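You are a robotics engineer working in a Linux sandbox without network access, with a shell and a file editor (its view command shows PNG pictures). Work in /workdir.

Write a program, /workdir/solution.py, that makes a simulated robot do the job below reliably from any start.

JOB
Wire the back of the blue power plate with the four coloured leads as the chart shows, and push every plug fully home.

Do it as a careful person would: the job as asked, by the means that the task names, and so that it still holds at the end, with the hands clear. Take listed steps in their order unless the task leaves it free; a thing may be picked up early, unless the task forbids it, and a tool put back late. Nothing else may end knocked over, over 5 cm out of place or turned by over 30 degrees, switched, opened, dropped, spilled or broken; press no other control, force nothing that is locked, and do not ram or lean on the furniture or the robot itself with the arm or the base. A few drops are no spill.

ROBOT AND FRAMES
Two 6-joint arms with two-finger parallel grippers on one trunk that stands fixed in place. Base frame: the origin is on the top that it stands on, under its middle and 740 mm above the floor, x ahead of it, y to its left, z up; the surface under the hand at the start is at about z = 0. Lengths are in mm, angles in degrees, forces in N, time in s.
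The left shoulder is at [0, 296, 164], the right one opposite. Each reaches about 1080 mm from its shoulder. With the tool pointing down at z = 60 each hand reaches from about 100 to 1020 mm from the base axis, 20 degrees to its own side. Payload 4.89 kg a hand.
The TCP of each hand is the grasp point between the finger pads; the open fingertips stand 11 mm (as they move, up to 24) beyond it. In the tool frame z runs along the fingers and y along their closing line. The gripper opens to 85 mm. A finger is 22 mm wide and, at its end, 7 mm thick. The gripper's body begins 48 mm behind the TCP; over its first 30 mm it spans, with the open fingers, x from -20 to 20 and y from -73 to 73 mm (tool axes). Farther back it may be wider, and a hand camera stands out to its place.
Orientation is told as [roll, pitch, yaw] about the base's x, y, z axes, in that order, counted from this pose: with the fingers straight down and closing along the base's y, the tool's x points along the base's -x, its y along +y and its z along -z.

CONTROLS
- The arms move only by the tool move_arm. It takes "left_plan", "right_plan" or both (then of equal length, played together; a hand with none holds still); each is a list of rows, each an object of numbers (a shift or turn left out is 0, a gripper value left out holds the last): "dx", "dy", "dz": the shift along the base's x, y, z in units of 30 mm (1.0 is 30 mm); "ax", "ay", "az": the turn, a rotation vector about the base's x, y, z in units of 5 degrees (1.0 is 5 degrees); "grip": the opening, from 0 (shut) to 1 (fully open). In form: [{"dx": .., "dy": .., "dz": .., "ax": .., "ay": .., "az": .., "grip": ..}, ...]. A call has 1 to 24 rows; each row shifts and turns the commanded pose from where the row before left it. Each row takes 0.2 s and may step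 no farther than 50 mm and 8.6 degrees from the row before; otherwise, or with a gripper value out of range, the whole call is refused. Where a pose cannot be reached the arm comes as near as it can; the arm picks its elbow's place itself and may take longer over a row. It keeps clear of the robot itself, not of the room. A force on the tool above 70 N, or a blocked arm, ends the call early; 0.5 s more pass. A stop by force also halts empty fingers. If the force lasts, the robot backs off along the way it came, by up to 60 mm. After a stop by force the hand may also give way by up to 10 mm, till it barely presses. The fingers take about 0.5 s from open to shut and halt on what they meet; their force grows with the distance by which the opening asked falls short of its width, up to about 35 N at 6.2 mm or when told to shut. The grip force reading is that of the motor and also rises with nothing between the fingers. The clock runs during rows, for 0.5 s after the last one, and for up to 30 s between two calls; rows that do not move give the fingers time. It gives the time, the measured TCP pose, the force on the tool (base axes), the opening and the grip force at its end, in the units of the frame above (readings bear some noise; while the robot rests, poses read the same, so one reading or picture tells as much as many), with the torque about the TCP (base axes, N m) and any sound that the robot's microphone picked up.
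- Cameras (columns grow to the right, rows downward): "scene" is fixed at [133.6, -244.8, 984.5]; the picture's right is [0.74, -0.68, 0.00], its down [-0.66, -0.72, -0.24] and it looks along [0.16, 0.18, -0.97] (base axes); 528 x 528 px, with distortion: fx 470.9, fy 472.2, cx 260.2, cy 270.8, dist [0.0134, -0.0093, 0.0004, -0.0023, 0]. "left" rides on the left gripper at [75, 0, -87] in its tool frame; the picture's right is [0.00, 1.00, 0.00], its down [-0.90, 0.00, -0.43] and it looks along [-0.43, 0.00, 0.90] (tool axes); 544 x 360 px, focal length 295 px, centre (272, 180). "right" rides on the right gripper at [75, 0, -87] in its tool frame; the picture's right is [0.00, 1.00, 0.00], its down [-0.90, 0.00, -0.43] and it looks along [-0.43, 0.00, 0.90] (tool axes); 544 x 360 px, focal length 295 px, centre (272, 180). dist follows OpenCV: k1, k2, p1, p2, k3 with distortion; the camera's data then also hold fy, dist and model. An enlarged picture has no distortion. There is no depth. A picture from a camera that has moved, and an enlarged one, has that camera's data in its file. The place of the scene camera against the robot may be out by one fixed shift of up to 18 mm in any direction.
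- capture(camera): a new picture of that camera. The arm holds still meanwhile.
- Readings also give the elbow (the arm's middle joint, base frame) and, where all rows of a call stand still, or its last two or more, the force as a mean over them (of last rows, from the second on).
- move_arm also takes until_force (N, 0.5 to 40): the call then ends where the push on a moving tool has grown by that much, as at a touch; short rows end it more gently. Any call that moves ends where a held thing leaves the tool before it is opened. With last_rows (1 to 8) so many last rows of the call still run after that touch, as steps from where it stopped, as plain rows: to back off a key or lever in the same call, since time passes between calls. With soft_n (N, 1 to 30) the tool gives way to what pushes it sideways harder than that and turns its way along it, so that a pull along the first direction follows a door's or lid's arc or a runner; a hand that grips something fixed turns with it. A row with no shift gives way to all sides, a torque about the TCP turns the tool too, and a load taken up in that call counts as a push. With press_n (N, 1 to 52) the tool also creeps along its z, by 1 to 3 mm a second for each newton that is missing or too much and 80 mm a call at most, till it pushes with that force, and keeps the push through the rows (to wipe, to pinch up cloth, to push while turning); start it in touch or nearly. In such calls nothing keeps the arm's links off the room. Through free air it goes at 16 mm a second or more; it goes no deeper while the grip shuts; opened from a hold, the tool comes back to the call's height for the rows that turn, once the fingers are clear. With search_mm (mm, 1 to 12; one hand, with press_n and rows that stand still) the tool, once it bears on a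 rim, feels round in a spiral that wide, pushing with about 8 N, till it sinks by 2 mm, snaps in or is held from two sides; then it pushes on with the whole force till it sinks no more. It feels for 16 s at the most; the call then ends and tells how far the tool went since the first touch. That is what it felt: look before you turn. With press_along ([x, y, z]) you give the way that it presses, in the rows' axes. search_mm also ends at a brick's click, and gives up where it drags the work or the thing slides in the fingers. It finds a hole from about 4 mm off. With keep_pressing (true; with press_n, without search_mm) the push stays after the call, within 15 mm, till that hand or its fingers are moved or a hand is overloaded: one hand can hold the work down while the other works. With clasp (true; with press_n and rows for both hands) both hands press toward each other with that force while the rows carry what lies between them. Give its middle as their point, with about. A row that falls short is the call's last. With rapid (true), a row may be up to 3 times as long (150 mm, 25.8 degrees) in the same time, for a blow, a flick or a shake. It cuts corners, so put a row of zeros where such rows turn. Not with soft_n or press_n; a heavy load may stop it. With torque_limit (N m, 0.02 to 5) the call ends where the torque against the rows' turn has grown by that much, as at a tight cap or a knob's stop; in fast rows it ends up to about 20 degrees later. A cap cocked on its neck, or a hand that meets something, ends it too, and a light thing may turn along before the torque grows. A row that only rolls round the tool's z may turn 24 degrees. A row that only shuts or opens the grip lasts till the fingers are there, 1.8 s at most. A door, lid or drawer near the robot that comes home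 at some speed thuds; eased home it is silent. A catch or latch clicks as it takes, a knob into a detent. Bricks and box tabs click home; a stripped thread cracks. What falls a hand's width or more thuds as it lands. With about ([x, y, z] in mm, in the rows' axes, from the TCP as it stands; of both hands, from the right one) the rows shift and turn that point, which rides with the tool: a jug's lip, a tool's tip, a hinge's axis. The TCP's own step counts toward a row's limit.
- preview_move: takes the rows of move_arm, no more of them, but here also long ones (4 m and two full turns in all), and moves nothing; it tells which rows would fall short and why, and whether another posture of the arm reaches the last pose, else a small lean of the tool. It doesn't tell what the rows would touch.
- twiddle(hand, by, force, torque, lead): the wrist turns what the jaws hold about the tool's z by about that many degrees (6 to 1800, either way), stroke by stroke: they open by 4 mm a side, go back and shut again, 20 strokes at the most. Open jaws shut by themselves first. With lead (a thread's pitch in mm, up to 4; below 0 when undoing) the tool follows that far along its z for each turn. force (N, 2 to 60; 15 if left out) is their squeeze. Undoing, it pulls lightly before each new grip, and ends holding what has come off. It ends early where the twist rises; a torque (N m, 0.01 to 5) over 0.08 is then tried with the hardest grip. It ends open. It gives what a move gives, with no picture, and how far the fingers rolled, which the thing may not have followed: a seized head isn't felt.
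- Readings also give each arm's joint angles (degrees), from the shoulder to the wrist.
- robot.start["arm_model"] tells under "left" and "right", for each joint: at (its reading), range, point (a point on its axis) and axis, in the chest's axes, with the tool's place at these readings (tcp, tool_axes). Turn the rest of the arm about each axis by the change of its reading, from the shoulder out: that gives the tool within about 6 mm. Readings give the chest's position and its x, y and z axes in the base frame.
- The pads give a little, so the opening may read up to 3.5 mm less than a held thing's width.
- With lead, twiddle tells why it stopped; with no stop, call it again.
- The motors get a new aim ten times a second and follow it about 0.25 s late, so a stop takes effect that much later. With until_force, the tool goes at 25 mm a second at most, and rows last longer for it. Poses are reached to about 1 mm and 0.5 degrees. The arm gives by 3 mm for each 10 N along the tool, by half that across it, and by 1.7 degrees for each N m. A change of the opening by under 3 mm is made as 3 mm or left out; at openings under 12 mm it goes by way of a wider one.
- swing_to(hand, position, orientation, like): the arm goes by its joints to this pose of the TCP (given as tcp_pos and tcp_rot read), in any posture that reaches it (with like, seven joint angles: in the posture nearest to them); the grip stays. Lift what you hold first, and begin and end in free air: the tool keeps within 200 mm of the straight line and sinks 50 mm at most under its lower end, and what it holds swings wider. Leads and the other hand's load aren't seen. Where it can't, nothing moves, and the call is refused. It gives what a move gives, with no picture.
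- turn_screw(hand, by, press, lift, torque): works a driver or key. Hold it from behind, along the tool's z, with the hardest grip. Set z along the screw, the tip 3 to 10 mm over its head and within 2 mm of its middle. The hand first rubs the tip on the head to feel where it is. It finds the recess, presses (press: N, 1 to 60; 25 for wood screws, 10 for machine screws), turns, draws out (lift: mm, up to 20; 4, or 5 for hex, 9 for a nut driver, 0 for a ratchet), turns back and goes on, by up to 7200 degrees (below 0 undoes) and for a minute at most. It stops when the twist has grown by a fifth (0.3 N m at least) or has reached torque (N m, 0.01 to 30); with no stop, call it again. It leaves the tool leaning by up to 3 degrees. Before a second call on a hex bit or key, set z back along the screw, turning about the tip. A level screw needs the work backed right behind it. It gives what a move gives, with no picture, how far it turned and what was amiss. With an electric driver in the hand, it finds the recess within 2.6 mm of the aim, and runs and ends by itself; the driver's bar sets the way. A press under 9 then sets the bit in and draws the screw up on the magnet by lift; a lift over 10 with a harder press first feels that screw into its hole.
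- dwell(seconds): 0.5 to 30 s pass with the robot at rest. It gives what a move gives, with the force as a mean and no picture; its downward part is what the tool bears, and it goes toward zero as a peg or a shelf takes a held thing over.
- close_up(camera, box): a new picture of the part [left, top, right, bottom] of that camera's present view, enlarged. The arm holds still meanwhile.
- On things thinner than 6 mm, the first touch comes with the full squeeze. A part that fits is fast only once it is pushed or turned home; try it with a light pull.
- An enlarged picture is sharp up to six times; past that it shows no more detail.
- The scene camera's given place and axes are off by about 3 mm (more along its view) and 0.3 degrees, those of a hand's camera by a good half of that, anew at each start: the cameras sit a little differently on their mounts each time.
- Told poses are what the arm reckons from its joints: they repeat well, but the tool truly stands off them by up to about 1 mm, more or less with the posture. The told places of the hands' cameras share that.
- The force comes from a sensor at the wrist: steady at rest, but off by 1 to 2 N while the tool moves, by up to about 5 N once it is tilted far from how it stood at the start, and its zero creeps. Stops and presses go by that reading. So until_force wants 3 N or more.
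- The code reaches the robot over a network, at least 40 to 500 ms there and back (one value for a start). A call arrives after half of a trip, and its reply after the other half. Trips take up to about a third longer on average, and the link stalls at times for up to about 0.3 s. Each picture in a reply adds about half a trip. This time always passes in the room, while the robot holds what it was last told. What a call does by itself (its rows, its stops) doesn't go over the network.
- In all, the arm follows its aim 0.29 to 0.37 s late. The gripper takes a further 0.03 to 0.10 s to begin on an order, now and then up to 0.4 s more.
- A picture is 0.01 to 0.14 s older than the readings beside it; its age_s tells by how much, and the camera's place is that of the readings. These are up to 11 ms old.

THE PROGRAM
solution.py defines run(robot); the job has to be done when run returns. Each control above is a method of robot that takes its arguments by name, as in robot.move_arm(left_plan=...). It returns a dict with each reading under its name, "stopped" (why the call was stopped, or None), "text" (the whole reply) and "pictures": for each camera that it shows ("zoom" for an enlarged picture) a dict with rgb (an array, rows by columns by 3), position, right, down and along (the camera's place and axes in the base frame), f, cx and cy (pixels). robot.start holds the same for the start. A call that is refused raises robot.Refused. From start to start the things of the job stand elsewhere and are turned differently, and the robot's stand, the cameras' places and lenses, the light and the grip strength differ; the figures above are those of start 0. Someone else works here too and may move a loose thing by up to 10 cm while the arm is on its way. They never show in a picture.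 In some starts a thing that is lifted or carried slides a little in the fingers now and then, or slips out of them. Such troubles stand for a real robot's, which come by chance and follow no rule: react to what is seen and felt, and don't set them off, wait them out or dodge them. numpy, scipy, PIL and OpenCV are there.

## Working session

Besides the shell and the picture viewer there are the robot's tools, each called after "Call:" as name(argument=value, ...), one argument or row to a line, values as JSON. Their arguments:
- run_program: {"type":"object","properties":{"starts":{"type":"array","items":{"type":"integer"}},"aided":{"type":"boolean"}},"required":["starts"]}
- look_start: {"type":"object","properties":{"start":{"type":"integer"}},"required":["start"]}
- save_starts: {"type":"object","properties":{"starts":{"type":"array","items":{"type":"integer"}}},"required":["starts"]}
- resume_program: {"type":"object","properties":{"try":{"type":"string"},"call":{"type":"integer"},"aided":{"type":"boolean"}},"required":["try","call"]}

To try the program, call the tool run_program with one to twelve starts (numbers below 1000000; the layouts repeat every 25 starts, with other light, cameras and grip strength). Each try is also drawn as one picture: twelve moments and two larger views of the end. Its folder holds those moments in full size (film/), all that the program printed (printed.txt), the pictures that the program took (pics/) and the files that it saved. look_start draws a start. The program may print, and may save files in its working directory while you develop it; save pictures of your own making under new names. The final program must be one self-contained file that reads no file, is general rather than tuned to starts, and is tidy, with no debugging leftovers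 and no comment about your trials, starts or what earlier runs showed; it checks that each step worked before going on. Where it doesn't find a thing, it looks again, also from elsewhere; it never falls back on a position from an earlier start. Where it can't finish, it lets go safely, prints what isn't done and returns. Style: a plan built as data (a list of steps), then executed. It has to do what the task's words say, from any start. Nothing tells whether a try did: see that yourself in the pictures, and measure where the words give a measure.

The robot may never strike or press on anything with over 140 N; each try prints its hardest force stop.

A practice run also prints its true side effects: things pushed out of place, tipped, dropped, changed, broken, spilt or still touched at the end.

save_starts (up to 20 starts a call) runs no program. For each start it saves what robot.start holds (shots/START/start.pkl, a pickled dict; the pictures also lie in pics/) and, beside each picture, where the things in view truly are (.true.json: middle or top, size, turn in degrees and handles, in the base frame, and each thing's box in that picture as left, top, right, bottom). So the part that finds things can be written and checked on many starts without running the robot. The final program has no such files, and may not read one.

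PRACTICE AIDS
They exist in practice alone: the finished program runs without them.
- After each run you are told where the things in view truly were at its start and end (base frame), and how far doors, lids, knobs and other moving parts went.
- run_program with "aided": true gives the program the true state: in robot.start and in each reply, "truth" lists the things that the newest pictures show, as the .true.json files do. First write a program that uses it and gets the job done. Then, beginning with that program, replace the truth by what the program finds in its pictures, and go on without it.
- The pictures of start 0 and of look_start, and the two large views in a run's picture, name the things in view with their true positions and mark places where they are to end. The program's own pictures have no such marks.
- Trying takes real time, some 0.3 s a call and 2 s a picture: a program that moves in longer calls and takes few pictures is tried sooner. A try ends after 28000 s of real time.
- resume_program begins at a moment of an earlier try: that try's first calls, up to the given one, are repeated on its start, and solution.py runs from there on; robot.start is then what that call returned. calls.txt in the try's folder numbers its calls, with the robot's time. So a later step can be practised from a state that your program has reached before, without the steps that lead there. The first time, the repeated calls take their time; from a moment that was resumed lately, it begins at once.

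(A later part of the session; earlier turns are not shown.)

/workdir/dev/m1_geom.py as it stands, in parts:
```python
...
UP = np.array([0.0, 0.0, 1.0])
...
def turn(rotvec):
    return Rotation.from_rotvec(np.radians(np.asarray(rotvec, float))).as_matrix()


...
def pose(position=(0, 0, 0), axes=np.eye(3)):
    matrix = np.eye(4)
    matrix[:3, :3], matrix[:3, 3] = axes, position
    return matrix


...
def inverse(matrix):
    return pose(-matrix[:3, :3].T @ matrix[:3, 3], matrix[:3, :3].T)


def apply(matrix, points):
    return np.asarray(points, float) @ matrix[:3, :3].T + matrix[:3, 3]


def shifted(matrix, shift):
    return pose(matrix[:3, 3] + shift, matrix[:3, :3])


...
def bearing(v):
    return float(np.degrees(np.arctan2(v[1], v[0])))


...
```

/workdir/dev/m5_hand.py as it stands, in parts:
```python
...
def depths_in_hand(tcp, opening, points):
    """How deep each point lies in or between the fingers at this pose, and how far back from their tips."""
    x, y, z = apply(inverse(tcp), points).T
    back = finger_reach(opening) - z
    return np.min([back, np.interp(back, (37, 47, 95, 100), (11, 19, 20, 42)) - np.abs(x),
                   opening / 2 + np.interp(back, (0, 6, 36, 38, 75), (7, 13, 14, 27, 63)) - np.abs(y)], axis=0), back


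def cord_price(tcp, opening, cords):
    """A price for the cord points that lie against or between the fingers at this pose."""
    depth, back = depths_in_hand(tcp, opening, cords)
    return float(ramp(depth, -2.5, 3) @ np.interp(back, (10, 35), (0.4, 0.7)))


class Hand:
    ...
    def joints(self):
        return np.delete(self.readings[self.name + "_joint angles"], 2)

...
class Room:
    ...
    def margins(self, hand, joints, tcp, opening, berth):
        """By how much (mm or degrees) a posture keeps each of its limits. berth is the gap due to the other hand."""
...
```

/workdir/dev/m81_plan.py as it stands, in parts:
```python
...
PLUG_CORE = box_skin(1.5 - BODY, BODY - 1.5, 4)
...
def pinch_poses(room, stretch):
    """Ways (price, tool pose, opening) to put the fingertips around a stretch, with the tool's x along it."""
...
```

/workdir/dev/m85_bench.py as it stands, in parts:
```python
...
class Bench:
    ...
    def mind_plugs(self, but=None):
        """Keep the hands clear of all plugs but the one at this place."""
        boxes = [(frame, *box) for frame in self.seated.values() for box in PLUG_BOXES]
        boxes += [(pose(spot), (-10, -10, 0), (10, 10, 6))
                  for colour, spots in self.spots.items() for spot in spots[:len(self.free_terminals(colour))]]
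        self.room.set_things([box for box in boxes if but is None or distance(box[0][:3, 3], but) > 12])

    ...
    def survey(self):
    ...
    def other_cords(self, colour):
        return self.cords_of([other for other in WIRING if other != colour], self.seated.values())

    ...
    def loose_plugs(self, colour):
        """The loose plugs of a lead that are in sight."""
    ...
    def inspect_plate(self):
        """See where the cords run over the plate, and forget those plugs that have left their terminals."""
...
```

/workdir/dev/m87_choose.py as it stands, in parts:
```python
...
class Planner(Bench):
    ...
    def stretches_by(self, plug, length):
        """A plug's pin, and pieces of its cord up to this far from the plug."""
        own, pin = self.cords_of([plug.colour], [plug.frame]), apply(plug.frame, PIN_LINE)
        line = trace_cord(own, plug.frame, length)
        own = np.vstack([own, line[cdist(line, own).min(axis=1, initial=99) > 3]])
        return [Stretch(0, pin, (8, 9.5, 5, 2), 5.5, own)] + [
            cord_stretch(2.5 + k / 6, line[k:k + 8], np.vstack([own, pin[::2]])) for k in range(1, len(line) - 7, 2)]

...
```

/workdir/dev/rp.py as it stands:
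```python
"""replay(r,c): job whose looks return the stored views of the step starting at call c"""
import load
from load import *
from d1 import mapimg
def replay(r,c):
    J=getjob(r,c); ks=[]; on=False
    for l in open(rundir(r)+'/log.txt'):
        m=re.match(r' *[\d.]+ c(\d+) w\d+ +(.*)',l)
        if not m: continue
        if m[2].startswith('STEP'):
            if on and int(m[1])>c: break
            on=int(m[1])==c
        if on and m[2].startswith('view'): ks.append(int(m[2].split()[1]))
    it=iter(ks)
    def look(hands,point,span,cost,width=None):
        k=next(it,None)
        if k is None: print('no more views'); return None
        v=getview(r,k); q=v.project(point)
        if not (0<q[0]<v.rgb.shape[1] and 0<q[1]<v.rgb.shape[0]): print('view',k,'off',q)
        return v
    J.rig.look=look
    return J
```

```bash
cd /workdir/dev; cat m7_survey.py; cat load.py
```

```text
# ---------------------------------------------------------------- the bench around the plate

COLOURS = ("red", "yellow", "black", "green")
CHART_HALF_WIDTH, CHART_SLOPE, CHART_HEIGHT = 210.0, 1.8, 265.0
BLOCK = ((-40, -34, 0), (40, 34, 14.5))     # the wooden block beyond each end of the plate
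BLOCK_HOLES = [(x, y) for x in (-22, 22) for y in (-20, 20)]


def bench_cast(views, plate):
    """A camera's colour cast, from the bare wood beside the plate."""
    spots = apply(plate, lattice(range(-150, 151, 10), (-115, -100, -85, 85, 100, 115), [0]).reshape(-1, 3))
    tints = [view.sample(chroma_of(view.rgb), view.project(spots))[view.shows(spots)] for view in views]
    return np.median(np.vstack(tints), axis=0) - WOOD_CHROMA


def mosaic(views, images, frame, xs, ys, height):
    """The mean of several views' images on a level of a frame, and how many views show each cell."""
    shown = [1 - view.flatten(view.hidden, frame, xs, ys, height, 1.0) for view in views]
    total = sum(share * view.flatten(image, frame, xs, ys, height) for share, view, image in zip(shown, views, images))
    return total / np.maximum(sum(shown), 0.5), sum(shown)


def darkness(view, size):
    """How much darker than their surroundings the things under so many pixels across are, from 0 to 1."""
    light = cv2.GaussianBlur(view.rgb, (0, 0), 0.7).max(axis=2).astype(np.float32) + 12
    return 1 - light / cv2.morphologyEx(light, cv2.MORPH_CLOSE, disk(size / 2))


def find_chart(views, plate):
    """The frame at the middle of the chart's foot, with y pointing away from the plate."""
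    xs, ys, best = np.arange(-420, 380, 4.0), np.arange(85, 330, 2.0), (-np.inf, None)
    whites = [view.mask("white") for view in views]
    for angle in range(-14, 15):
        frame = plate @ pose(axes=turn(angle * UP))
        white = mosaic(views, whites, frame, xs, ys, 0)[0]
        edge = ndimage.correlate1d(white, [-1] * 6 + [1] * 6, axis=1)
        edge = ndimage.gaussian_filter1d(ndimage.uniform_filter1d(edge, int(CHART_HALF_WIDTH / 2), axis=0), 2, axis=0)
        i, j = np.unravel_index(edge.argmax(), edge.shape)
        best = max(best, (edge[i, j], frame @ pose([xs[i], ys[j] - 2, 0])), key=lambda option: option[0])
    return best[1]


def find_block(views, plate, end):
    """The frame of the wooden block at one end of the plate, from its four holes."""
    xs, ys = end * 205 + np.arange(-60, 61.0), np.arange(-65, 66.0)
    dark = cv2.GaussianBlur(mosaic(views, [darkness(view, 9) for view in views], plate, xs, ys, BLOCK[1][2])[0], (0, 0), 1.2)
    ring = disk(7).copy()
    ring[2:-2, 2:-2] &= 1 - disk(5)
    dots = np.clip(dark - cv2.dilate(dark, ring), 0, 0.25)
    score = cv2.GaussianBlur(sum(ndimage.shift(dots, hole, order=0) for hole in BLOCK_HOLES), (0, 0), 1.5)
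    i, j = np.unravel_index(score.argmax(), score.shape)
    return plate @ pose([xs[i], ys[j], 0])


def without_lookalikes(views, colour, plate, chart):
    """Copies of the views with those parts of the chart and the plate hidden that have a lead's colour."""
    copies = []
    for view in views:
        alike = np.zeros_like(view.hidden)
        if colour == "black":
            for low, high in PLATE_BOXES[:2]:
                view.paint(alike, apply(plate, box_corners(np.subtract(low, (2, 2, 0)), np.add(high, (2, 2, 0)))))
            for low, high in PLATE_BOXES[2:]:
                view.paint(alike, apply(plate, box_corners((low[0] + 1, low[1] + 1, 30), np.subtract(high, (1, 1, 0)))), 0)
        radius = {"black": 3.5, "yellow": 7.0}.get(colour)
        for hole in HOLES if radius else ():
            view.paint(alike, apply(plate, hole + box_corners((-radius, -radius, 0), (radius, radius, 0))))
        face = [(side * (CHART_HALF_WIDTH + 5), z / CHART_SLOPE, z) for side in (-1, 1) for z in (0, CHART_HEIGHT)]
        view.paint(alike, apply(chart, face))
        copies.append(View(view.rgb, view.camera, view.focal, view.centre, view.cast, view.hidden | alike))
    return copies


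def clutter_heights(views, plate, xs, ys):
    """How high things other than the leads can stand on the bench, given where the views see bare wood."""
    bare = []
    for view in views:
        lit = darkness(view, 55 * bench_scale(view)) < 0.22
        vivid = ramp(chroma_of(view.rgb)[..., 1] - view.cast[1], 0.7, 0.9)
        leads = np.max([view.mask("red") * lit, view.mask("yellow") * lit * vivid, view.mask("green")], axis=0)
        leads = cv2.dilate(leads, disk(2)) > 0.8
        wood = (cv2.GaussianBlur(view.mask("wood"), (0, 0), 0.8) > 0.5) & lit
        bare.append(cv2.morphologyEx((wood | leads).astype(np.uint8), cv2.MORPH_OPEN, disk(2)))
    heights, standing = np.zeros((len(xs), len(ys))), True
    for level in np.arange(0, LOW, LOW / 10):
        share, count = mosaic(views, bare, plate, xs, ys, level)
        solid = ((share * count < 0.6) & (count > 1.5)).astype(np.uint8)
        standing = standing & (cv2.morphologyEx(solid, cv2.MORPH_OPEN, disk(6 if level == 0 else 3)) > 0)
        heights[standing] = level + LOW / 10
        standing = cv2.dilate(standing.astype(np.uint8), disk(1)) > 0
    labels = cv2.connectedComponents((heights > 0).astype(np.uint8))[1]
    floor = np.isin(labels, labels[xs > xs[-1] - 100]) & (np.bincount(labels.ravel())[labels] > 2500)
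    return cv2.dilate(np.where(floor, 0, heights), disk(6))


def bench_heights(cells, views, plate, chart):
    """The height of the chart and the clutter at each of these places. Unseen places count as taken."""
    xs, ys = np.arange(-480, 560, 2.0), np.arange(-340, 260, 2.0)
    clutter = clutter_heights(without_lookalikes(views, None, plate, chart), plate, xs, ys)
    clutter[np.ix_(np.abs(xs) < 185, np.abs(ys) < 110)] = 0
    u, v, _ = np.moveaxis(apply(inverse(plate), cells), 2, 0)
    heights = ndimage.map_coordinates(clutter, [(u - xs[0]) / 2, (v - ys[0]) / 2], order=0)
    heights[u < xs[0]] = LOW
    heights[(u < xs[0] + 30) & (v > 80)] = TALL
    x, y, _ = np.moveaxis(apply(inverse(chart), cells), 2, 0)
    sheet = (np.abs(x) < CHART_HALF_WIDTH + 20) & (y > -25)
    heights[sheet] = np.clip((y[sheet] + 6) * CHART_SLOPE * 1.06, 0, TALL)
    return heights


def bench_scale(view):
    return view.scale(view.on_level(np.array(view.hidden.shape[::-1]) / 2, 10))


def place_on_rays(view, pixels, others, top):
    """For each pixel, the point on its ray that best meets the marked pixels of other views, and the miss in mm.

    others pairs each view with its map of distances to the marked pixels.
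    """
    heights = np.arange(1, top, 1.0)
    points = np.stack([view.on_level(pixels, height) for height in heights], axis=1)
    total = count = 0
    for other, distances in others:
        spots = other.project(points)
        shown = other.sample(other.hidden, spots, 1.0) < 0.5
        total, count = total + shown * np.minimum(other.sample(distances, spots), 6), count + shown
    miss = (total + 0.6) / (count + 0.3) + np.zeros(points.shape[:2])
    best, rows = (miss + 0.004 * heights).argmin(axis=1), np.arange(len(pixels))
    return points[rows, best], miss[rows, best]


def distances_to(marks, view):
    """For each pixel, how far it lies from the marked ones in mm; a little below zero inside them."""
    outside, inside = (cv2.distanceTransform(part, cv2.DIST_L2, 5) for part in (1 - marks, marks))
    return np.minimum(outside, 999) / bench_scale(view) - np.minimum(inside, 1.5 * bench_scale(view)) / bench_scale(view)


def cord_pixels(view, colour):
    """Marks for the pixels that show a cord of this colour, and pixels a few mm apart along its middle."""
    scale = bench_scale(view)
    share = view.mask(colour)
    if colour == "black":
        share = ramp(cv2.GaussianBlur(share, (0, 0), 0.7 * scale), 0.1, 0.4)
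        if scale < 1:       # from afar, a black cord takes on the colour of the wood
            share = np.maximum(share, 1 - cv2.dilate(sum(view.mask(other) for other in ("red", "yellow", "green", "blue")), disk(1)))
        share = share * ramp(darkness(view, 9 * scale), 0.2, 0.45)
    marks = ((cv2.GaussianBlur(share, (0, 0), 0.4 * scale) > 0.5) & (view.hidden == 0)).astype(np.uint8)
    depth = cv2.GaussianBlur(cv2.distanceTransform(marks, cv2.DIST_L2, 5), (0, 0), 0.4 * scale)
    pixels = np.argwhere((depth > 0.9 * scale) & (depth > cv2.dilate(depth, np.ones((3, 3))) - 0.3))[:, ::-1]
    return marks, pixels[np.unique(pixels // (1.5 * scale), axis=0, return_index=True)[1]][:20000]


def cord_points(views, colour, plate):
    """Points on the lead of this colour, about 3 mm apart."""
    marks, middles = zip(*(cord_pixels(view, colour) for view in views))
    maps, found = [distances_to(mark, view) for mark, view in zip(marks, views)], [np.zeros((0, 3))]
    for view, pixels in zip(views, middles):
        if len(pixels):
            points, miss = place_on_rays(view, pixels, [pair for pair in zip(views, maps) if pair[0] is not view], 125)
            found.append(points[miss < 0.5])
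    points = np.vstack(found)
    if colour == "black":
        local = apply(inverse(plate), points)
        printed = [np.all((local > np.subtract(low, 2)) & (local < np.add(high, (2, 2, 1.2))), axis=1) for low, high in PLATE_BOXES]
        points = points[~np.any(printed, axis=0)]
    kept, tree = np.ones(len(points), bool), cKDTree(points)
    for first, second in sorted(tree.query_pairs(2.5)):
        kept[second] &= not kept[first]
    points = points[kept]
    gaps = cdist(points, points)
    pieces = connected_components(gaps < 9)[1]
    return points[np.isin(pieces, pieces[np.any((pieces[:, None] == pieces) & (gaps > 22), axis=1)])]


@functools.cache
def arcs_under():
    """The ways in which a short length of cord can run under a plug that hovers over its terminal, in the frame of its seat."""
    s, arcs = np.linspace(-12, 12, 13), []
    for aside, bend, height, slope in itertools.product(np.arange(0.1, 8, 1.5), np.linspace(-0.1, 0.1, 6), (2, 4, 6, 8), range(-40, 41, 20)):
        run, rise = np.outer(heading(slope)[:2], s)
        arcs.append(np.column_stack([BODY[0] - np.maximum(2, height + rise), np.sin(bend * run) / bend, aside + (1 - np.cos(bend * run)) / bend]))
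    return np.vstack([np.array(arcs) @ turn([angle, 0, 0]) for angle in range(0, 360, 15)])


def cord_under(views, seat, plug):
    """The likeliest cord between a terminal and the plug over it: (how well it shows, colour, its shift from the hole)."""
    arcs = apply(seat, arcs_under())
    ayes, noes = {colour: [] for colour in COLOURS}, 0
    for view in views:
        view = view.crop(apply(seat, (BODY[0], 0, 0)), 30, 4)
        for part in PARTS.values():
            view.hide(apply(plug, (part[:, None] + 0.8 * BALL).reshape(-1, 3)))
        pixels, marks = view.project(arcs), {colour: cord_pixels(view, colour)[0] for colour in COLOURS}
        marks["yellow"] &= chroma_of(view.rgb)[..., 1] - view.cast[1] > 1.05
        marks = {colour: cv2.morphologyEx(mark, cv2.MORPH_OPEN, disk(3)) for colour, mark in marks.items()}
        covered = cv2.morphologyEx(np.minimum(sum(marks.values()) + view.hidden, 1), cv2.MORPH_CLOSE, disk(3))
        noes = noes + (1 - view.sample(covered, pixels, 1.0)).mean(axis=1)
        view.paint(marks["black"], apply(seat, (BODY[0], 0, 0) + BALL * (0, 4, 4)), 0)
        for colour in COLOURS:
            ayes[colour].append(view.sample(marks[colour], pixels).mean(axis=1))
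    scores = {colour: np.sort(shares + [0 * noes], axis=0)[-2] - 2 * noes for colour, shares in ayes.items()}
    colour = max(COLOURS, key=lambda colour: scores[colour].max())
    return scores[colour].max(), colour, arcs[scores[colour].argmax(), 6] - apply(seat, (BODY[0], 0, 0))


def trace_cord(points, frame, length):
    """The line of a plug's cord in steps of 3 mm, from its boot on as far as it can be followed through these points."""
    line, way = list(apply(frame, [(BOOT_X, y, 0) for y in (7, 10, 13)])), frame[:3, 1]
    while 3 * len(line) < length:
        offsets = points - line[-1]
        gaps, ahead = np.linalg.norm(offsets, axis=1), unit(offsets) @ way
        misfit = np.where((gaps > 3.5) & (ahead > 0.1), gaps + 14 * (1 - ahead), np.inf)
        if misfit.min(initial=np.inf) < 24:
            way = unit(np.exp(-misfit / 2.5) @ offsets)
        elif len(line) > 8:
            break
        line.append(np.maximum(line[-1] + 3 * way, (-np.inf, -np.inf, 2.2)))
    return np.array(line)


def plug_spots(views, colour):
    """Places that may hold a plug of this colour, each with the share of the views that agree on it."""
    marks, middles = [], []
    for view in views:
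        scale = bench_scale(view)
        solid = ((cv2.GaussianBlur(view.mask(colour), (0, 0), scale) > 0.5) & (view.hidden == 0)).astype(np.uint8)
        depth = cv2.GaussianBlur(cv2.distanceTransform(solid, cv2.DIST_L2, 5), (0, 0), 1.5 * scale) / scale
        peaks = (depth > 4.0) & (depth < 10.5) & (depth >= cv2.dilate(depth, disk(9 * scale)))
        labels = cv2.connectedComponents((depth > 3.6).astype(np.uint8))[1]
        peaks &= np.bincount(labels.ravel())[labels] < 420 * scale ** 2
        marks.append(cv2.dilate(peaks.astype(np.uint8), disk(2 * scale)))
        middles.append(np.argwhere(peaks)[:, ::-1])
    maps, found = [distances_to(mark, view) for mark, view in zip(marks, views)], []
    for view, pixels in zip(views, middles):
        if len(pixels):
            found += zip(*place_on_rays(view, pixels, [pair for pair in zip(views, maps) if pair[0] is not view], 85))
    spots = []
    for point, _ in sorted(found, key=lambda sighting: sighting[1]):
        if all(distance(point, spot) > 14 for spot, _ in spots):
            votes = [view.sample(gaps, view.project(point[None]))[0] < 5 for view, gaps in zip(views, maps) if view.shows(point)[0]]
            spots.append((point, sum(votes) / (len(votes) + 1)))
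    return spots
import glob,pickle,time,sys,json
for _f in sorted(glob.glob('/workdir/dev/m[0-9]*_*.py')): exec(compile(open(_f).read(),_f,'exec'))
from tools import sheet,pic
np.set_printoptions(precision=2,suppress=True,linewidth=200)
def note(*a): print(*[round(float(x), 2) if isinstance(x, (float, np.floating)) else x for x in a])
def trace_move(*a): pass
def trace_view(*a): pass
def trace_plug(*a): pass
def dump(*a): pass
def trace_under(*a): pass
def rundir(r): return glob.glob('/workdir/runs/'+r)[0]
def getview(r,k):
    d=pickle.load(open(rundir(r)+'/v%03d.pkl'%k,'rb'))
    v=View(cv2.imdecode(d['png'],1),d['camera'],d['focal'],d['centre'],d['cast'],cv2.imdecode(d['hidden'],0)); v.d=d; v.id=k
    return v
def shown(v):
    im=v.rgb.copy(); im[v.hidden>0]=im[v.hidden>0]*0.7+np.array([0,0,70]); return im
def tcp_of(st,h): return pose(st[h+'_tcp_pos'],Rotation.from_euler('xyz',st[h+'_tcp_rot'],degrees=True).as_matrix()@TOOL_DOWN)
def oldview(f,cast=None):
    p,o=pic(f); st=o['st']; h=min(HANDS,key=lambda h:distance(st[h+'_tcp_pos'],p['position']))
    if cast is None: cast=np.median(chroma_of(p['rgb'][:220]).reshape(-1,2),0)-WOOD_CHROMA
    v=View(p['rgb'],camera_of(p),p['f'],(p['cx']-.5,p['cy']-.5),cast)
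    for (low, high), side in itertools.product(finger_boxes(st[h+'_opening']), (-1, 1)):
        v.paint(v.hidden, apply(tcp_of(st,h), box_corners(low - 0.7, high + 0.7) * [1, side, 1]))
    v.hand=h; v.o=o
    return v
def draw(view,plug,near=None,size=200,r=24):
    P=Patch(view,plug.colour if plug else 'red',plug.position if plug else near); im=P.view.rgb.copy()
    im[P.view.hidden>0]=im[P.view.hidden>0]*0.7+np.array([0,0,70])
    if plug:
        pts,n,names,off,cl=P.edges(plug.frame,0.4)
        for q,c in zip(P.view.project(pts),cl): cv2.circle(im,tuple(np.round(q).astype(int)),1,(0,255,255) if c>0.5 else (255,0,255),-1)
    k=int((36-r)*5); im=im[k:len(im)-k,k:len(im)-k]
    return cv2.resize(im,(size,size),interpolation=cv2.INTER_AREA)
_t=open('/workdir/dev/dev_trace.py').read()
for _n,_e in (('def trace_choice','def _snapshot'),('def restore','def skip_step')): exec(_t[_t.index(_n):_t.index(_e)])
def getjob(r,c):
    d=pickle.load(open(rundir(r)+'/state%s.pkl'%c,'rb'))
    class R: start={**pickle.load(open('/workdir/shots/0/start.pkl','rb')),**d['readings'],'arm_model':d['model']}
    J=Job(R); restore(J,d); return J
import re
def job_at(r,c):
    """job with the hands where they stood after call c"""
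    ks=[int(re.findall(r'state(\d+)',f)[0]) for f in glob.glob(rundir(r)+'/state*.pkl')]; J=getjob(r,max(k for k in ks if k<=c))
    for l in open(rundir(r)+'/log.txt'):
        m=re.match(r' *[\d.]+ c(\d+) w\d+ +mv (\w) \d+ (?:\{.*?\})? (\[.*?\]) (\[.*?\]) F.* o ([\d.]+)',l)
        if m and int(m[1])<=c:
            h=J.hands[m[2]=='r']; h.readings[h.name+'_tcp_pos']=eval(m[3]); h.readings[h.name+'_tcp_rot']=eval(m[4]); h.readings[h.name+'_opening']=float(m[5]); h.aim=h.tcp
            j=h.arm.joints(h.aim)
            if j is not None: h.readings[h.name+'_joint angles']=np.insert(j,2,0)
    J.mind_plugs(); return J
```

```bash
cd /workdir/dev; cat > d3.py <<'E'
from rp import *
J=replay(sys.argv[1],int(sys.argv[2])); colour=sys.argv[3]
J.survey(); J.inspect_plate(); plugs=J.loose_plugs(colour)
print('chart',apply(inverse(J.plate),J.chart[:3,3]),bearing((inverse(J.plate)@J.chart)[:,0]))
for p in plugs:
    J.mind_plugs(but=p.position)
    print((inverse(J.plate)@p.frame))
    body=apply(p.frame,PLUG_CORE); others=J.other_cords(colour)
    for s in J.stretches_by(p,120):
        ways=sorted(pinch_poses(J.room,s),key=lambda w:w[0])
        print('stretch',round(s.price,1),apply(inverse(J.plate),s.line.mean(0)),len(ways))
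        if s.price==0:
          for price,tcp,o in ways[:10]:
            h=J.hands[0]
            for flip in (0,180):
                t=tcp@pose(axes=turn(flip*UP)); j=h.arm.joints(t)
                print('   ',round(price,1),o,flip,round(cord_price(t,o,s.spared),1),round(cord_price(t,o,others),1),round(depths_in_hand(t,o,body)[0].max(),1), None if j is None else np.round(list(J.room.margins(h,j,shifted(t,1.5*UP),o,25))))
E
python3 d3.py 026_start159 710 red
```

```text
spots yellow [(34, -65, 29, 0.27)]
spots black [(-102, 42, 61, 0.67), (1, -30, 59, 0.5), (-17, -34, 50, 0.4), (71, -34, 53, 0.33), (-111, 36, 77, 0.32), (13, -35, 79, 0.31)]
spots red [(-32, 113, 5, 0.75)]
spots green [(-82, -227, 9, 0.75), (-254, -197, 6, 0.67)]
chart [-81.95 129.14   0.  ] 6.000000000000004
[[  0.45  -0.88   0.13 -30.13]
 [  0.89   0.45  -0.06 112.03]
 [ -0.01   0.14   0.99   6.16]
 [  0.     0.     0.     1.  ]]
stretch 0 [-23.63 124.99   6.05] 0
stretch 3.6 [-46.17 122.39  10.84] 13
```

```bash
cd /workdir/dev; cat > q1.py <<'E'
from load import *
seen={}
for f in sorted(glob.glob('/workdir/runs/0[12]*_start*/bench*.pkl')):
    s=int(re.findall(r'start(\d+)',f)[0])%25
    try: plate,chart,b=pickle.load(open(f,'rb'))
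    except Exception as e: continue
    c=inverse(plate)@chart
    v=lambda u: c[1,3]+(u-c[0,3])*c[1,0]/c[0,0]
    seen[s]=(f[14:27],round(c[0,3]),round(v(-100)),round(v(0)),round(v(100)))
for s in sorted(seen): print(s,seen[s])
E
python3 q1.py; cat m4_plug.py | head -40; cat m80_rig.py; cat dev_trace.py
```

```text
0 ('022_start125/', -6, 182, 185, 189)
1 ('022_start126/', 4, 189, 189, 189)
2 ('026_start152/', 36, 193, 193, 193)
3 ('026_start153/', -5, 209, 205, 202)
4 ('021_start104/', -29, 172, 177, 182)
5 ('026_start155/', 0, 191, 191, 191)
6 ('026_start156/', -1, 189, 187, 185)
7 ('026_start157/', 4, 193, 193, 193)
8 ('021_start108/', -9, 199, 195, 192)
9 ('026_start159/', -82, 127, 138, 148)
10 ('026_start160/', -24, 199, 199, 199)
11 ('026_start161/', -15, 190, 193, 197)
12 ('026_start162/', -24, 211, 211, 211)
13 ('021_start113/', -39, 197, 199, 201)
14 ('021_start114/', -8, 195, 195, 195)
15 ('022_start115/', 16, 199, 199, 199)
16 ('026_start191/', 107, 197, 195, 193)
17 ('026_start167/', 12, 183, 183, 183)
18 ('021_start118/', 37, 188, 191, 195)
19 ('021_start119/', -31, 198, 191, 184)
20 ('022_start120/', 105, 183, 185, 187)
21 ('021_start121/', 5, 188, 191, 195)
22 ('022_start147/', 21, 195, 197, 199)
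23 ('022_start123/', 15, 201, 197, 194)
24 ('022_start124/', 33, 187, 189, 191)

# ---------------------------------------------------------------- plugs
# A plug's frame sits in the middle of its body: x runs out along the pin, y out along the boot.

BODY = np.array([9.0, 7.0, 6.0])            # half sizes
PIN_TIP = np.array([19.0, 0.0, 0.0])
BOOT_X, BOOT_RADIUS = -1.0, 3.0


def plug_parts():
    ring = np.array([heading(a)[:2] for a in range(0, 360, 20)])
    rounding = 1.3 * unit([[1, 0, 0], [0, 1, 0], [0, 0, 1], [1, 1, 0], [1, 0, 1], [0, 1, 1], [1, 1, 1]])

    def sleeve(radius, stations):
        return np.array([[BOOT_X + radius * c, y, radius * s] for y in stations for c, s in ring])

    return {"body": np.vstack([sign * (BODY - 1.3 + rounding) for sign in box_corners((-1, -1, -1), (1, 1, 1))]),
            "boot": sleeve(BOOT_RADIUS, (7.0, 12.0)),
            "pin": np.array([[x, r * c, r * s] for x, r in ((9, 2.0), (17.6, 2.0), (19, 1.0)) for c, s in ring]),
            "cord": sleeve(2.2, (12.0, 15.0))}


PARTS = plug_parts()
FLAT_TURNS = [turn(a * UP) @ turn([flip, 0, 0]) for a in range(0, 360, 15) for flip in (0, 180)]
ANY_TURNS = [turn(a * UP) @ turn([0, dip, 0]) @ turn([roll, 0, 0]) for a in range(0, 360, 24)
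             for dip, step in ((0, 30), (30, 36), (-30, 36), (60, 60), (-60, 60), (90, 360), (-90, 360))
             for roll in range(0, 360, step)]
LOOKALIKE_TURNS = [pose(axes=turn(rotvec)) for rotvec in [(0, a, 0) for a in range(45, 360, 45)]
                   + [(a, 0, 0) for a in (90, 180, 270)] + [180 * heading(45)]]
NUDGES = [[pose(size * step[:3], turn(4 * size * step[3:])) for step in np.random.default_rng(k).normal(size=(12, 6))]
          for k, size in enumerate((2.5, 1.5, 0.8))]


class Plug:
    """A plug as it was seen: its pose, and which share of each part's outline showed in the pictures."""

    def __init__(self, colour, frame, shown):
        self.colour, self.frame, self.shown = colour, frame, shown
        self.position = frame[:3, 3]
        self.lowest = apply(frame, np.vstack([PARTS["body"], PARTS["pin"]]))[:, 2].min()


# ---------------------------------------------------------------- travelling and looking

class Rig:
    """The robot as a whole: one hand travels and looks while the other rests or holds still."""

    def __init__(self, robot):
        readings = dict(robot.start)
        self.robot, self.hands = robot, [Hand(robot, name, readings) for name in HANDS]
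        self.hands[0].partner, self.hands[1].partner = self.hands[::-1]
        self.room = Room(self.hands)

    def clear_start(self):
        for hand in self.hands:
            high = raised(hand.aim, 420)
            hand.follow([high, high] + joint_path(hand.arm, high, self.room.rests[hand]), 1.5)

    def resting(self, hand):
        return distance(hand.aim, self.room.rests[hand]) < 8

    def drive(self, hand, target, opening, tries=3):
        path = next(filter(hand.can_reach, itertools.islice(self.room.routes(hand, hand.aim, target, opening), tries)), None)
        if path is None: note("NO ROUTE", hand.name, hand.aim[:3, 3], target[:3, 3])  #D
        return path is not None and hand.follow(with_pauses(hand.aim, path), 2.0, opening)

    def make_room(self, hand):
        """Send a hand's partner to rest, unless it is meant to stand where it is. Returns whether that worked."""
        place = self.room.stances[hand.partner].tcp
        with self.room.standing(hand, hand.aim, hand.opening):
            return distance(hand.partner.aim, place) < 8 or any(self.drive(hand.partner, place, OPEN, 30) for _ in range(2))

    def travel(self, hand, target, opening=OPEN):
        """Bring an empty hand to a pose. Returns whether it got there."""
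        return self.make_room(hand) and self.drive(hand, target, opening)

    def viewpoints(self, hands, point, span, cost):
        """Clear poses that aim a camera at a point, the handiest first. cost(ray, yaw) rates each outlook."""
        def surcharge(hand, tcp):
            price = self.room.strain(hand, tcp, OPEN) / 3
            return price if price < np.inf and self.room.in_sight(hand, hand.arm.joints(tcp), (tcp @ hand.mount)[:3, 3], point) else np.inf

        options = []
        rays = [turn(tilt * heading(a)) @ -UP for tilt, step in ((0, 360), (14, 60), (28, 30), (42, 30), (55, 20))
                for a in range(0, 360, step)]
        for ray, yaw in itertools.product(rays, range(-180, 180, 30)):
            price = cost(ray, yaw)
            for hand, stretch in itertools.product(hands if price < 12 else (), (1, 1.35, 1.8)):
                tcp = pose(point - span * stretch * ray, axes_from(ray, heading(yaw + 90))) @ inverse(hand.mount)
                joints = hand.arm.joints(tcp)
                if joints is not None and tcp[2, 3] > 125:
                    options.append((price + 4 * (stretch - 1) + distance(joints, hand.joints) / 200 + 1.5 * self.resting(hand), hand, tcp))
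        return by_price(options, surcharge)

    def look(self, hands, point, span, cost, width=None):
        """A picture of a point from about this far away, by whichever of these hands is best placed; or None."""
        for _, hand, tcp in itertools.islice(self.viewpoints(hands, point, span, cost), 8):
            if self.travel(hand, tcp):
                return self.picture(hand, None if width is None else point, width)
        return None

    def picture(self, hand, point=None, width=None):
        """A view from where a hand stands, with the robot's own parts marked as hiding what is behind them."""
        view = hand.picture(point, width)
        for *middle, radius in self.room.body(hand, hand.joints):
            view.hide(middle + 1.25 * radius * BALL)
        for low, high in hand_boxes(round(hand.partner.opening)):
            view.hide(apply(hand.partner.tcp, box_corners(low, high)))
        return view

    def look_around(self, hands, point, span, width, views=(), blocked=lambda ray: 0):
        """Bring these pictures of a point up to three, from above and from different sides."""
        views, blocked = list(views), functools.cache(blocked)

        def cost(ray, _):
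            rays = [unit(point - view.camera[:3, 3]) for view in views]
            price = abs(angle_between(ray, -UP) - (28 if rays else 0)) / 10 + blocked(tuple(ray))
            price += sum(max(0, 26 - angle_between(ray, other)) / 2 for other in rays)
            return price + (25 * max(0, 0.18 - abs(np.linalg.det([ray, *rays]))) if len(rays) == 2 else 0)

        for _ in range(3 - len(views)):
            views += filter(None, [self.look(hands, point, span, cost, width)])
        return views


def with_pauses(start, path):
    """The path with a halt at each sharp corner, so that the arm does not cut it."""
    result = []
    for before, here, after in zip([start] + path, path, path[1:] + path[-1:]):
        inward, outward = here[:3, 3] - before[:3, 3], after[:3, 3] - here[:3, 3]
        sharp = here is not after and np.linalg.norm(inward) > 5 and angle_between(inward, outward) > 40
        result += [here] * (1 + sharp)
    return result

import pickle as _pickle, time as _time
np.set_printoptions(precision=2, suppress=True, linewidth=220)
_state = {"n": 0, "calls": 0, "clock": 0.0, "t0": _time.time(), "views": []}
def note(*a):
    with open("log.txt", "a") as f:
        print("%6.1f c%d w%d" % (_state["clock"], _state["calls"], _time.time() - _state["t0"]), *[round(float(x), 2) if isinstance(x, (float, np.floating)) else x for x in a], file=f)
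def trace_move(hand, rows, options, reply):
    _state["calls"] += 1; _state["clock"] = reply["clock"]; h = hand.name
    extra = [l for l in reply["text"].split("\n") if not l.startswith(("left_", "right_", "chest", "clock", "stops so far")) and "joints allow" not in l]
    note("   mv", h[0], len(rows), {k: v for k, v in options.items() if k != "rapid"} or "", reply[h + "_tcp_pos"], reply[h + "_tcp_rot"], "F", reply[h + "_ft_force"], reply[h + "_ft_torque"], "o", reply[h + "_opening"], *extra)
def trace_view(hand, view, shot):
    _state["calls"] += 1; view.id = _state["n"]; _state["n"] += 1
    note("   view", view.id, hand.name, view.camera[:3, 3], view.camera[:3, 2], round(view.focal))
    _state["views"].append((view, hand.name, hand.tcp, hand.opening, hand.trim.copy(), _state.get("truth")))
    flush_views(1)
def trace_plug(title, plug, views, plate, ref=None, tcp=None):
    _state.setdefault("plugs", []).append((title, [v.id for v in views], plug and plug.colour, None if plug is None else plug.frame, plug and plug.shown)); dump("plugs", _state["plugs"])
    if plug is None: return note(title, [v.id for v in views], None)
    f = inverse(plate) @ plug.frame
    more = [] if ref is None else ["d", (plug.position - ref[:3, 3]) @ (np.eye(3) if tcp is None else tcp[:3, :3]), turn_between(ref, plug.frame) @ (np.eye(3) if tcp is None else tcp[:3, :3])]
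    note(title, [v.id for v in views], plug.colour, plug.score, np.array(list(plug.shown.values())), *(more or ["at", f[:3, 3].round(1), "pin", f[:3, 0], "boot", f[:3, 1]]))
def trace_under(views, seat, plug, found):
    _state.setdefault("unders", []).append(([v.id for v in views], seat, plug)); dump("unders", _state["unders"])
    note("under", [v.id for v in views], found[1], found[0], found[2])
def trace_choice(choice, plate):
    plug, k, m = choice
    if plug is None: return note("choice", k.hand.name, "p%.1f" % k.price, apply(inverse(plate), k.tcp[:3, 3]).round()[:2], "TUG0 t%d o%d" % (angle_between(k.tcp[:3, 2], -UP), k.opening), "LAY")
    h = inverse(k.tcp) @ plug.frame
    note("choice", k.hand.name, "p%.1f" % k.price, apply(inverse(plate), plug.position).round()[:2], "%s%d t%d o%d" % ("PIN" if held_by_pin(h) else "cord", h[0, 3], angle_between(k.tcp[:3, 2], -UP), k.opening),
         *(["m%.1f" % m.price, apply(inverse(plate), m.frame[:3, 3]).round()[:2], "s%d" % round(bearing(m.grip.tool[:, 2]))] if m else ["LAY"]))
def _snapshot(job):
    d = {k: v for k, v in job.__dict__.items() if k not in ("rig", "room", "hands", "attempts", "calibrated")}
    return dict(job=d, hands=[(h.offset, h.trim, h.cast, h.aim, h.mount, {k: v for k, v in h.lens.items()} if _state.get("full") else None) for h in job.hands], 
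                bench=cv2.imencode(".png", (job.room.bench * 10).astype(np.uint16))[1], model=job.hands[0].readings["arm_model"], readings={k: v for k, v in job.hands[0].readings.items() if k.startswith(("left_", "right_", "chest"))})
def trace_step(step):
    job = _state["job"]
    if step.title.startswith("push") and step.arguments[1] in job.confirmed: return
    if step.title.startswith("connect") and len(job.free_terminals(step.arguments[0])) + step.arguments[1] <= 2: return
    _state["last"] = _state["calls"]
    note("STEP", step.title); d = _snapshot(job); d["title"] = step.title; dump("state%d" % _state["calls"], d)
def restore(job, d):
    job.__dict__.update(d["job"]); job.room.set_rest(job.hands[1], np.clip(bearing(job.plate[:3, 3] - job.hands[1].arm.base) - 130, -150, -80)); job.room.bench = job.room.ground = cv2.imdecode(d["bench"], -1) / 10.0
    for h, v in zip(job.hands, d["hands"]):
        h.offset, h.trim, h.cast, h.aim, h.mount = v[:5]
def skip_step(job, step):
    d = _state.get("resume")
    if d is None: return False
    if d["title"] != step.title: return True
    restore(job, _state.pop("resume")); return False
def flush_views(keep=0):
    while len(_state["views"]) > keep:
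        view, name, tcp, opening, trim, truth = _state["views"].pop(0)
        _pickle.dump(dict(png=cv2.imencode(".png", view.rgb)[1], hidden=cv2.imencode(".png", view.hidden)[1], camera=view.camera, focal=view.focal, centre=view.centre, cast=view.cast, hand=name, tcp=tcp, opening=opening, trim=trim, truth=truth), open("v%03d.pkl" % view.id, "wb"))
def dump(name, data):
    _pickle.dump(data, open(name + ".pkl", "wb"))
class _Spy:
    def __init__(self, robot):
        self._r = robot; self.start = dict(robot.start)
        if "resume" in _state:
            lens = dict(rgb=np.zeros((360, 544, 3), np.uint8), f=295, cx=272, cy=180, position=[0, 0, 0], right=[1, 0, 0], down=[0, 1, 0], along=[0, 0, 1])
            self.start = {**_state["resume"]["readings"], **robot.start, "arm_model": _state["resume"]["model"], "pictures": {"left": lens, "right": lens}}
    def __getattr__(self, k):
        a = getattr(self._r, k)
        if k in ("capture", "close_up"):
            def f(**kw):
                o = a(**kw); _state["truth"] = o.get("truth"); return o
            return f
        if k == "preview_move": _state["calls"] += 1
        return a
_run = run
def run(robot):
    try:
        _run(_Spy(robot))
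    finally:
        flush_views(); note("cpu", _time.process_time())
```

```bash
cd /workdir; ls shots/9 shots/9/pics runs/026_start159 | grep -v '^v[0-9]' | grep -v state | head -40; python3 - <<'E'
import json,glob
for s in (9,8):
    d=json.load(open(glob.glob('/workdir/shots/%d/pics/*scene*.true.json'%s)[0]))
    for t in (d if isinstance(d,list) else d.get('things',d)):
        if 'chart' in str(t.get('name','')) or 'plate' in str(t.get('name','')): print(s,t)
E
cat runs/026_start159/printed.txt | head; ls runs | grep -E 'start(9|109|134|159|184)$'
```

```text
runs/026_start159:
bench.pkl
calls.txt
film
film.png
log.txt
pics
plugs.pkl
printed.txt
solution.py
unders.pkl

shots/9:
pics
start.pkl

shots/9/pics:
000_left.json
000_left.png
000_left.true.json
000_right.json
000_right.png
000_right.true.json
000_scene.json
000_scene.png
000_scene.true.json
9 {'name': 'wiring chart', 'centre': [610.0, -78.0, 133.0], 'size': [420.0, 193.0, 265.0], 'yaw': -100.0, 'tilt': 0, 'foot_top_z': [0.0, 265.0], 'box': [-12, 124, 190, 399]}
9 {'name': 'clamped power plate', 'centre': [366.0, -108.0, 25.0], 'size': [270.0, 124.0, 50.0], 'yaw': -106.0, 'tilt': 0, 'foot_top_z': [0.0, 50.0], 'box': [171, 244, 286, 353]}
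8 {'name': 'wiring chart', 'centre': [621.0, -115.0, 133.0], 'size': [420.0, 193.0, 265.0], 'yaw': -98.0, 'tilt': 0, 'foot_top_z': [0.0, 265.0], 'box': [277, 132, 471, 289]}
Not done: connect plug 2 of the red lead (the fingers cannot get at the lead).
Not done: push home the plug of switch IN (the fingers cannot get at the lead).
018_start9
026_start159
```

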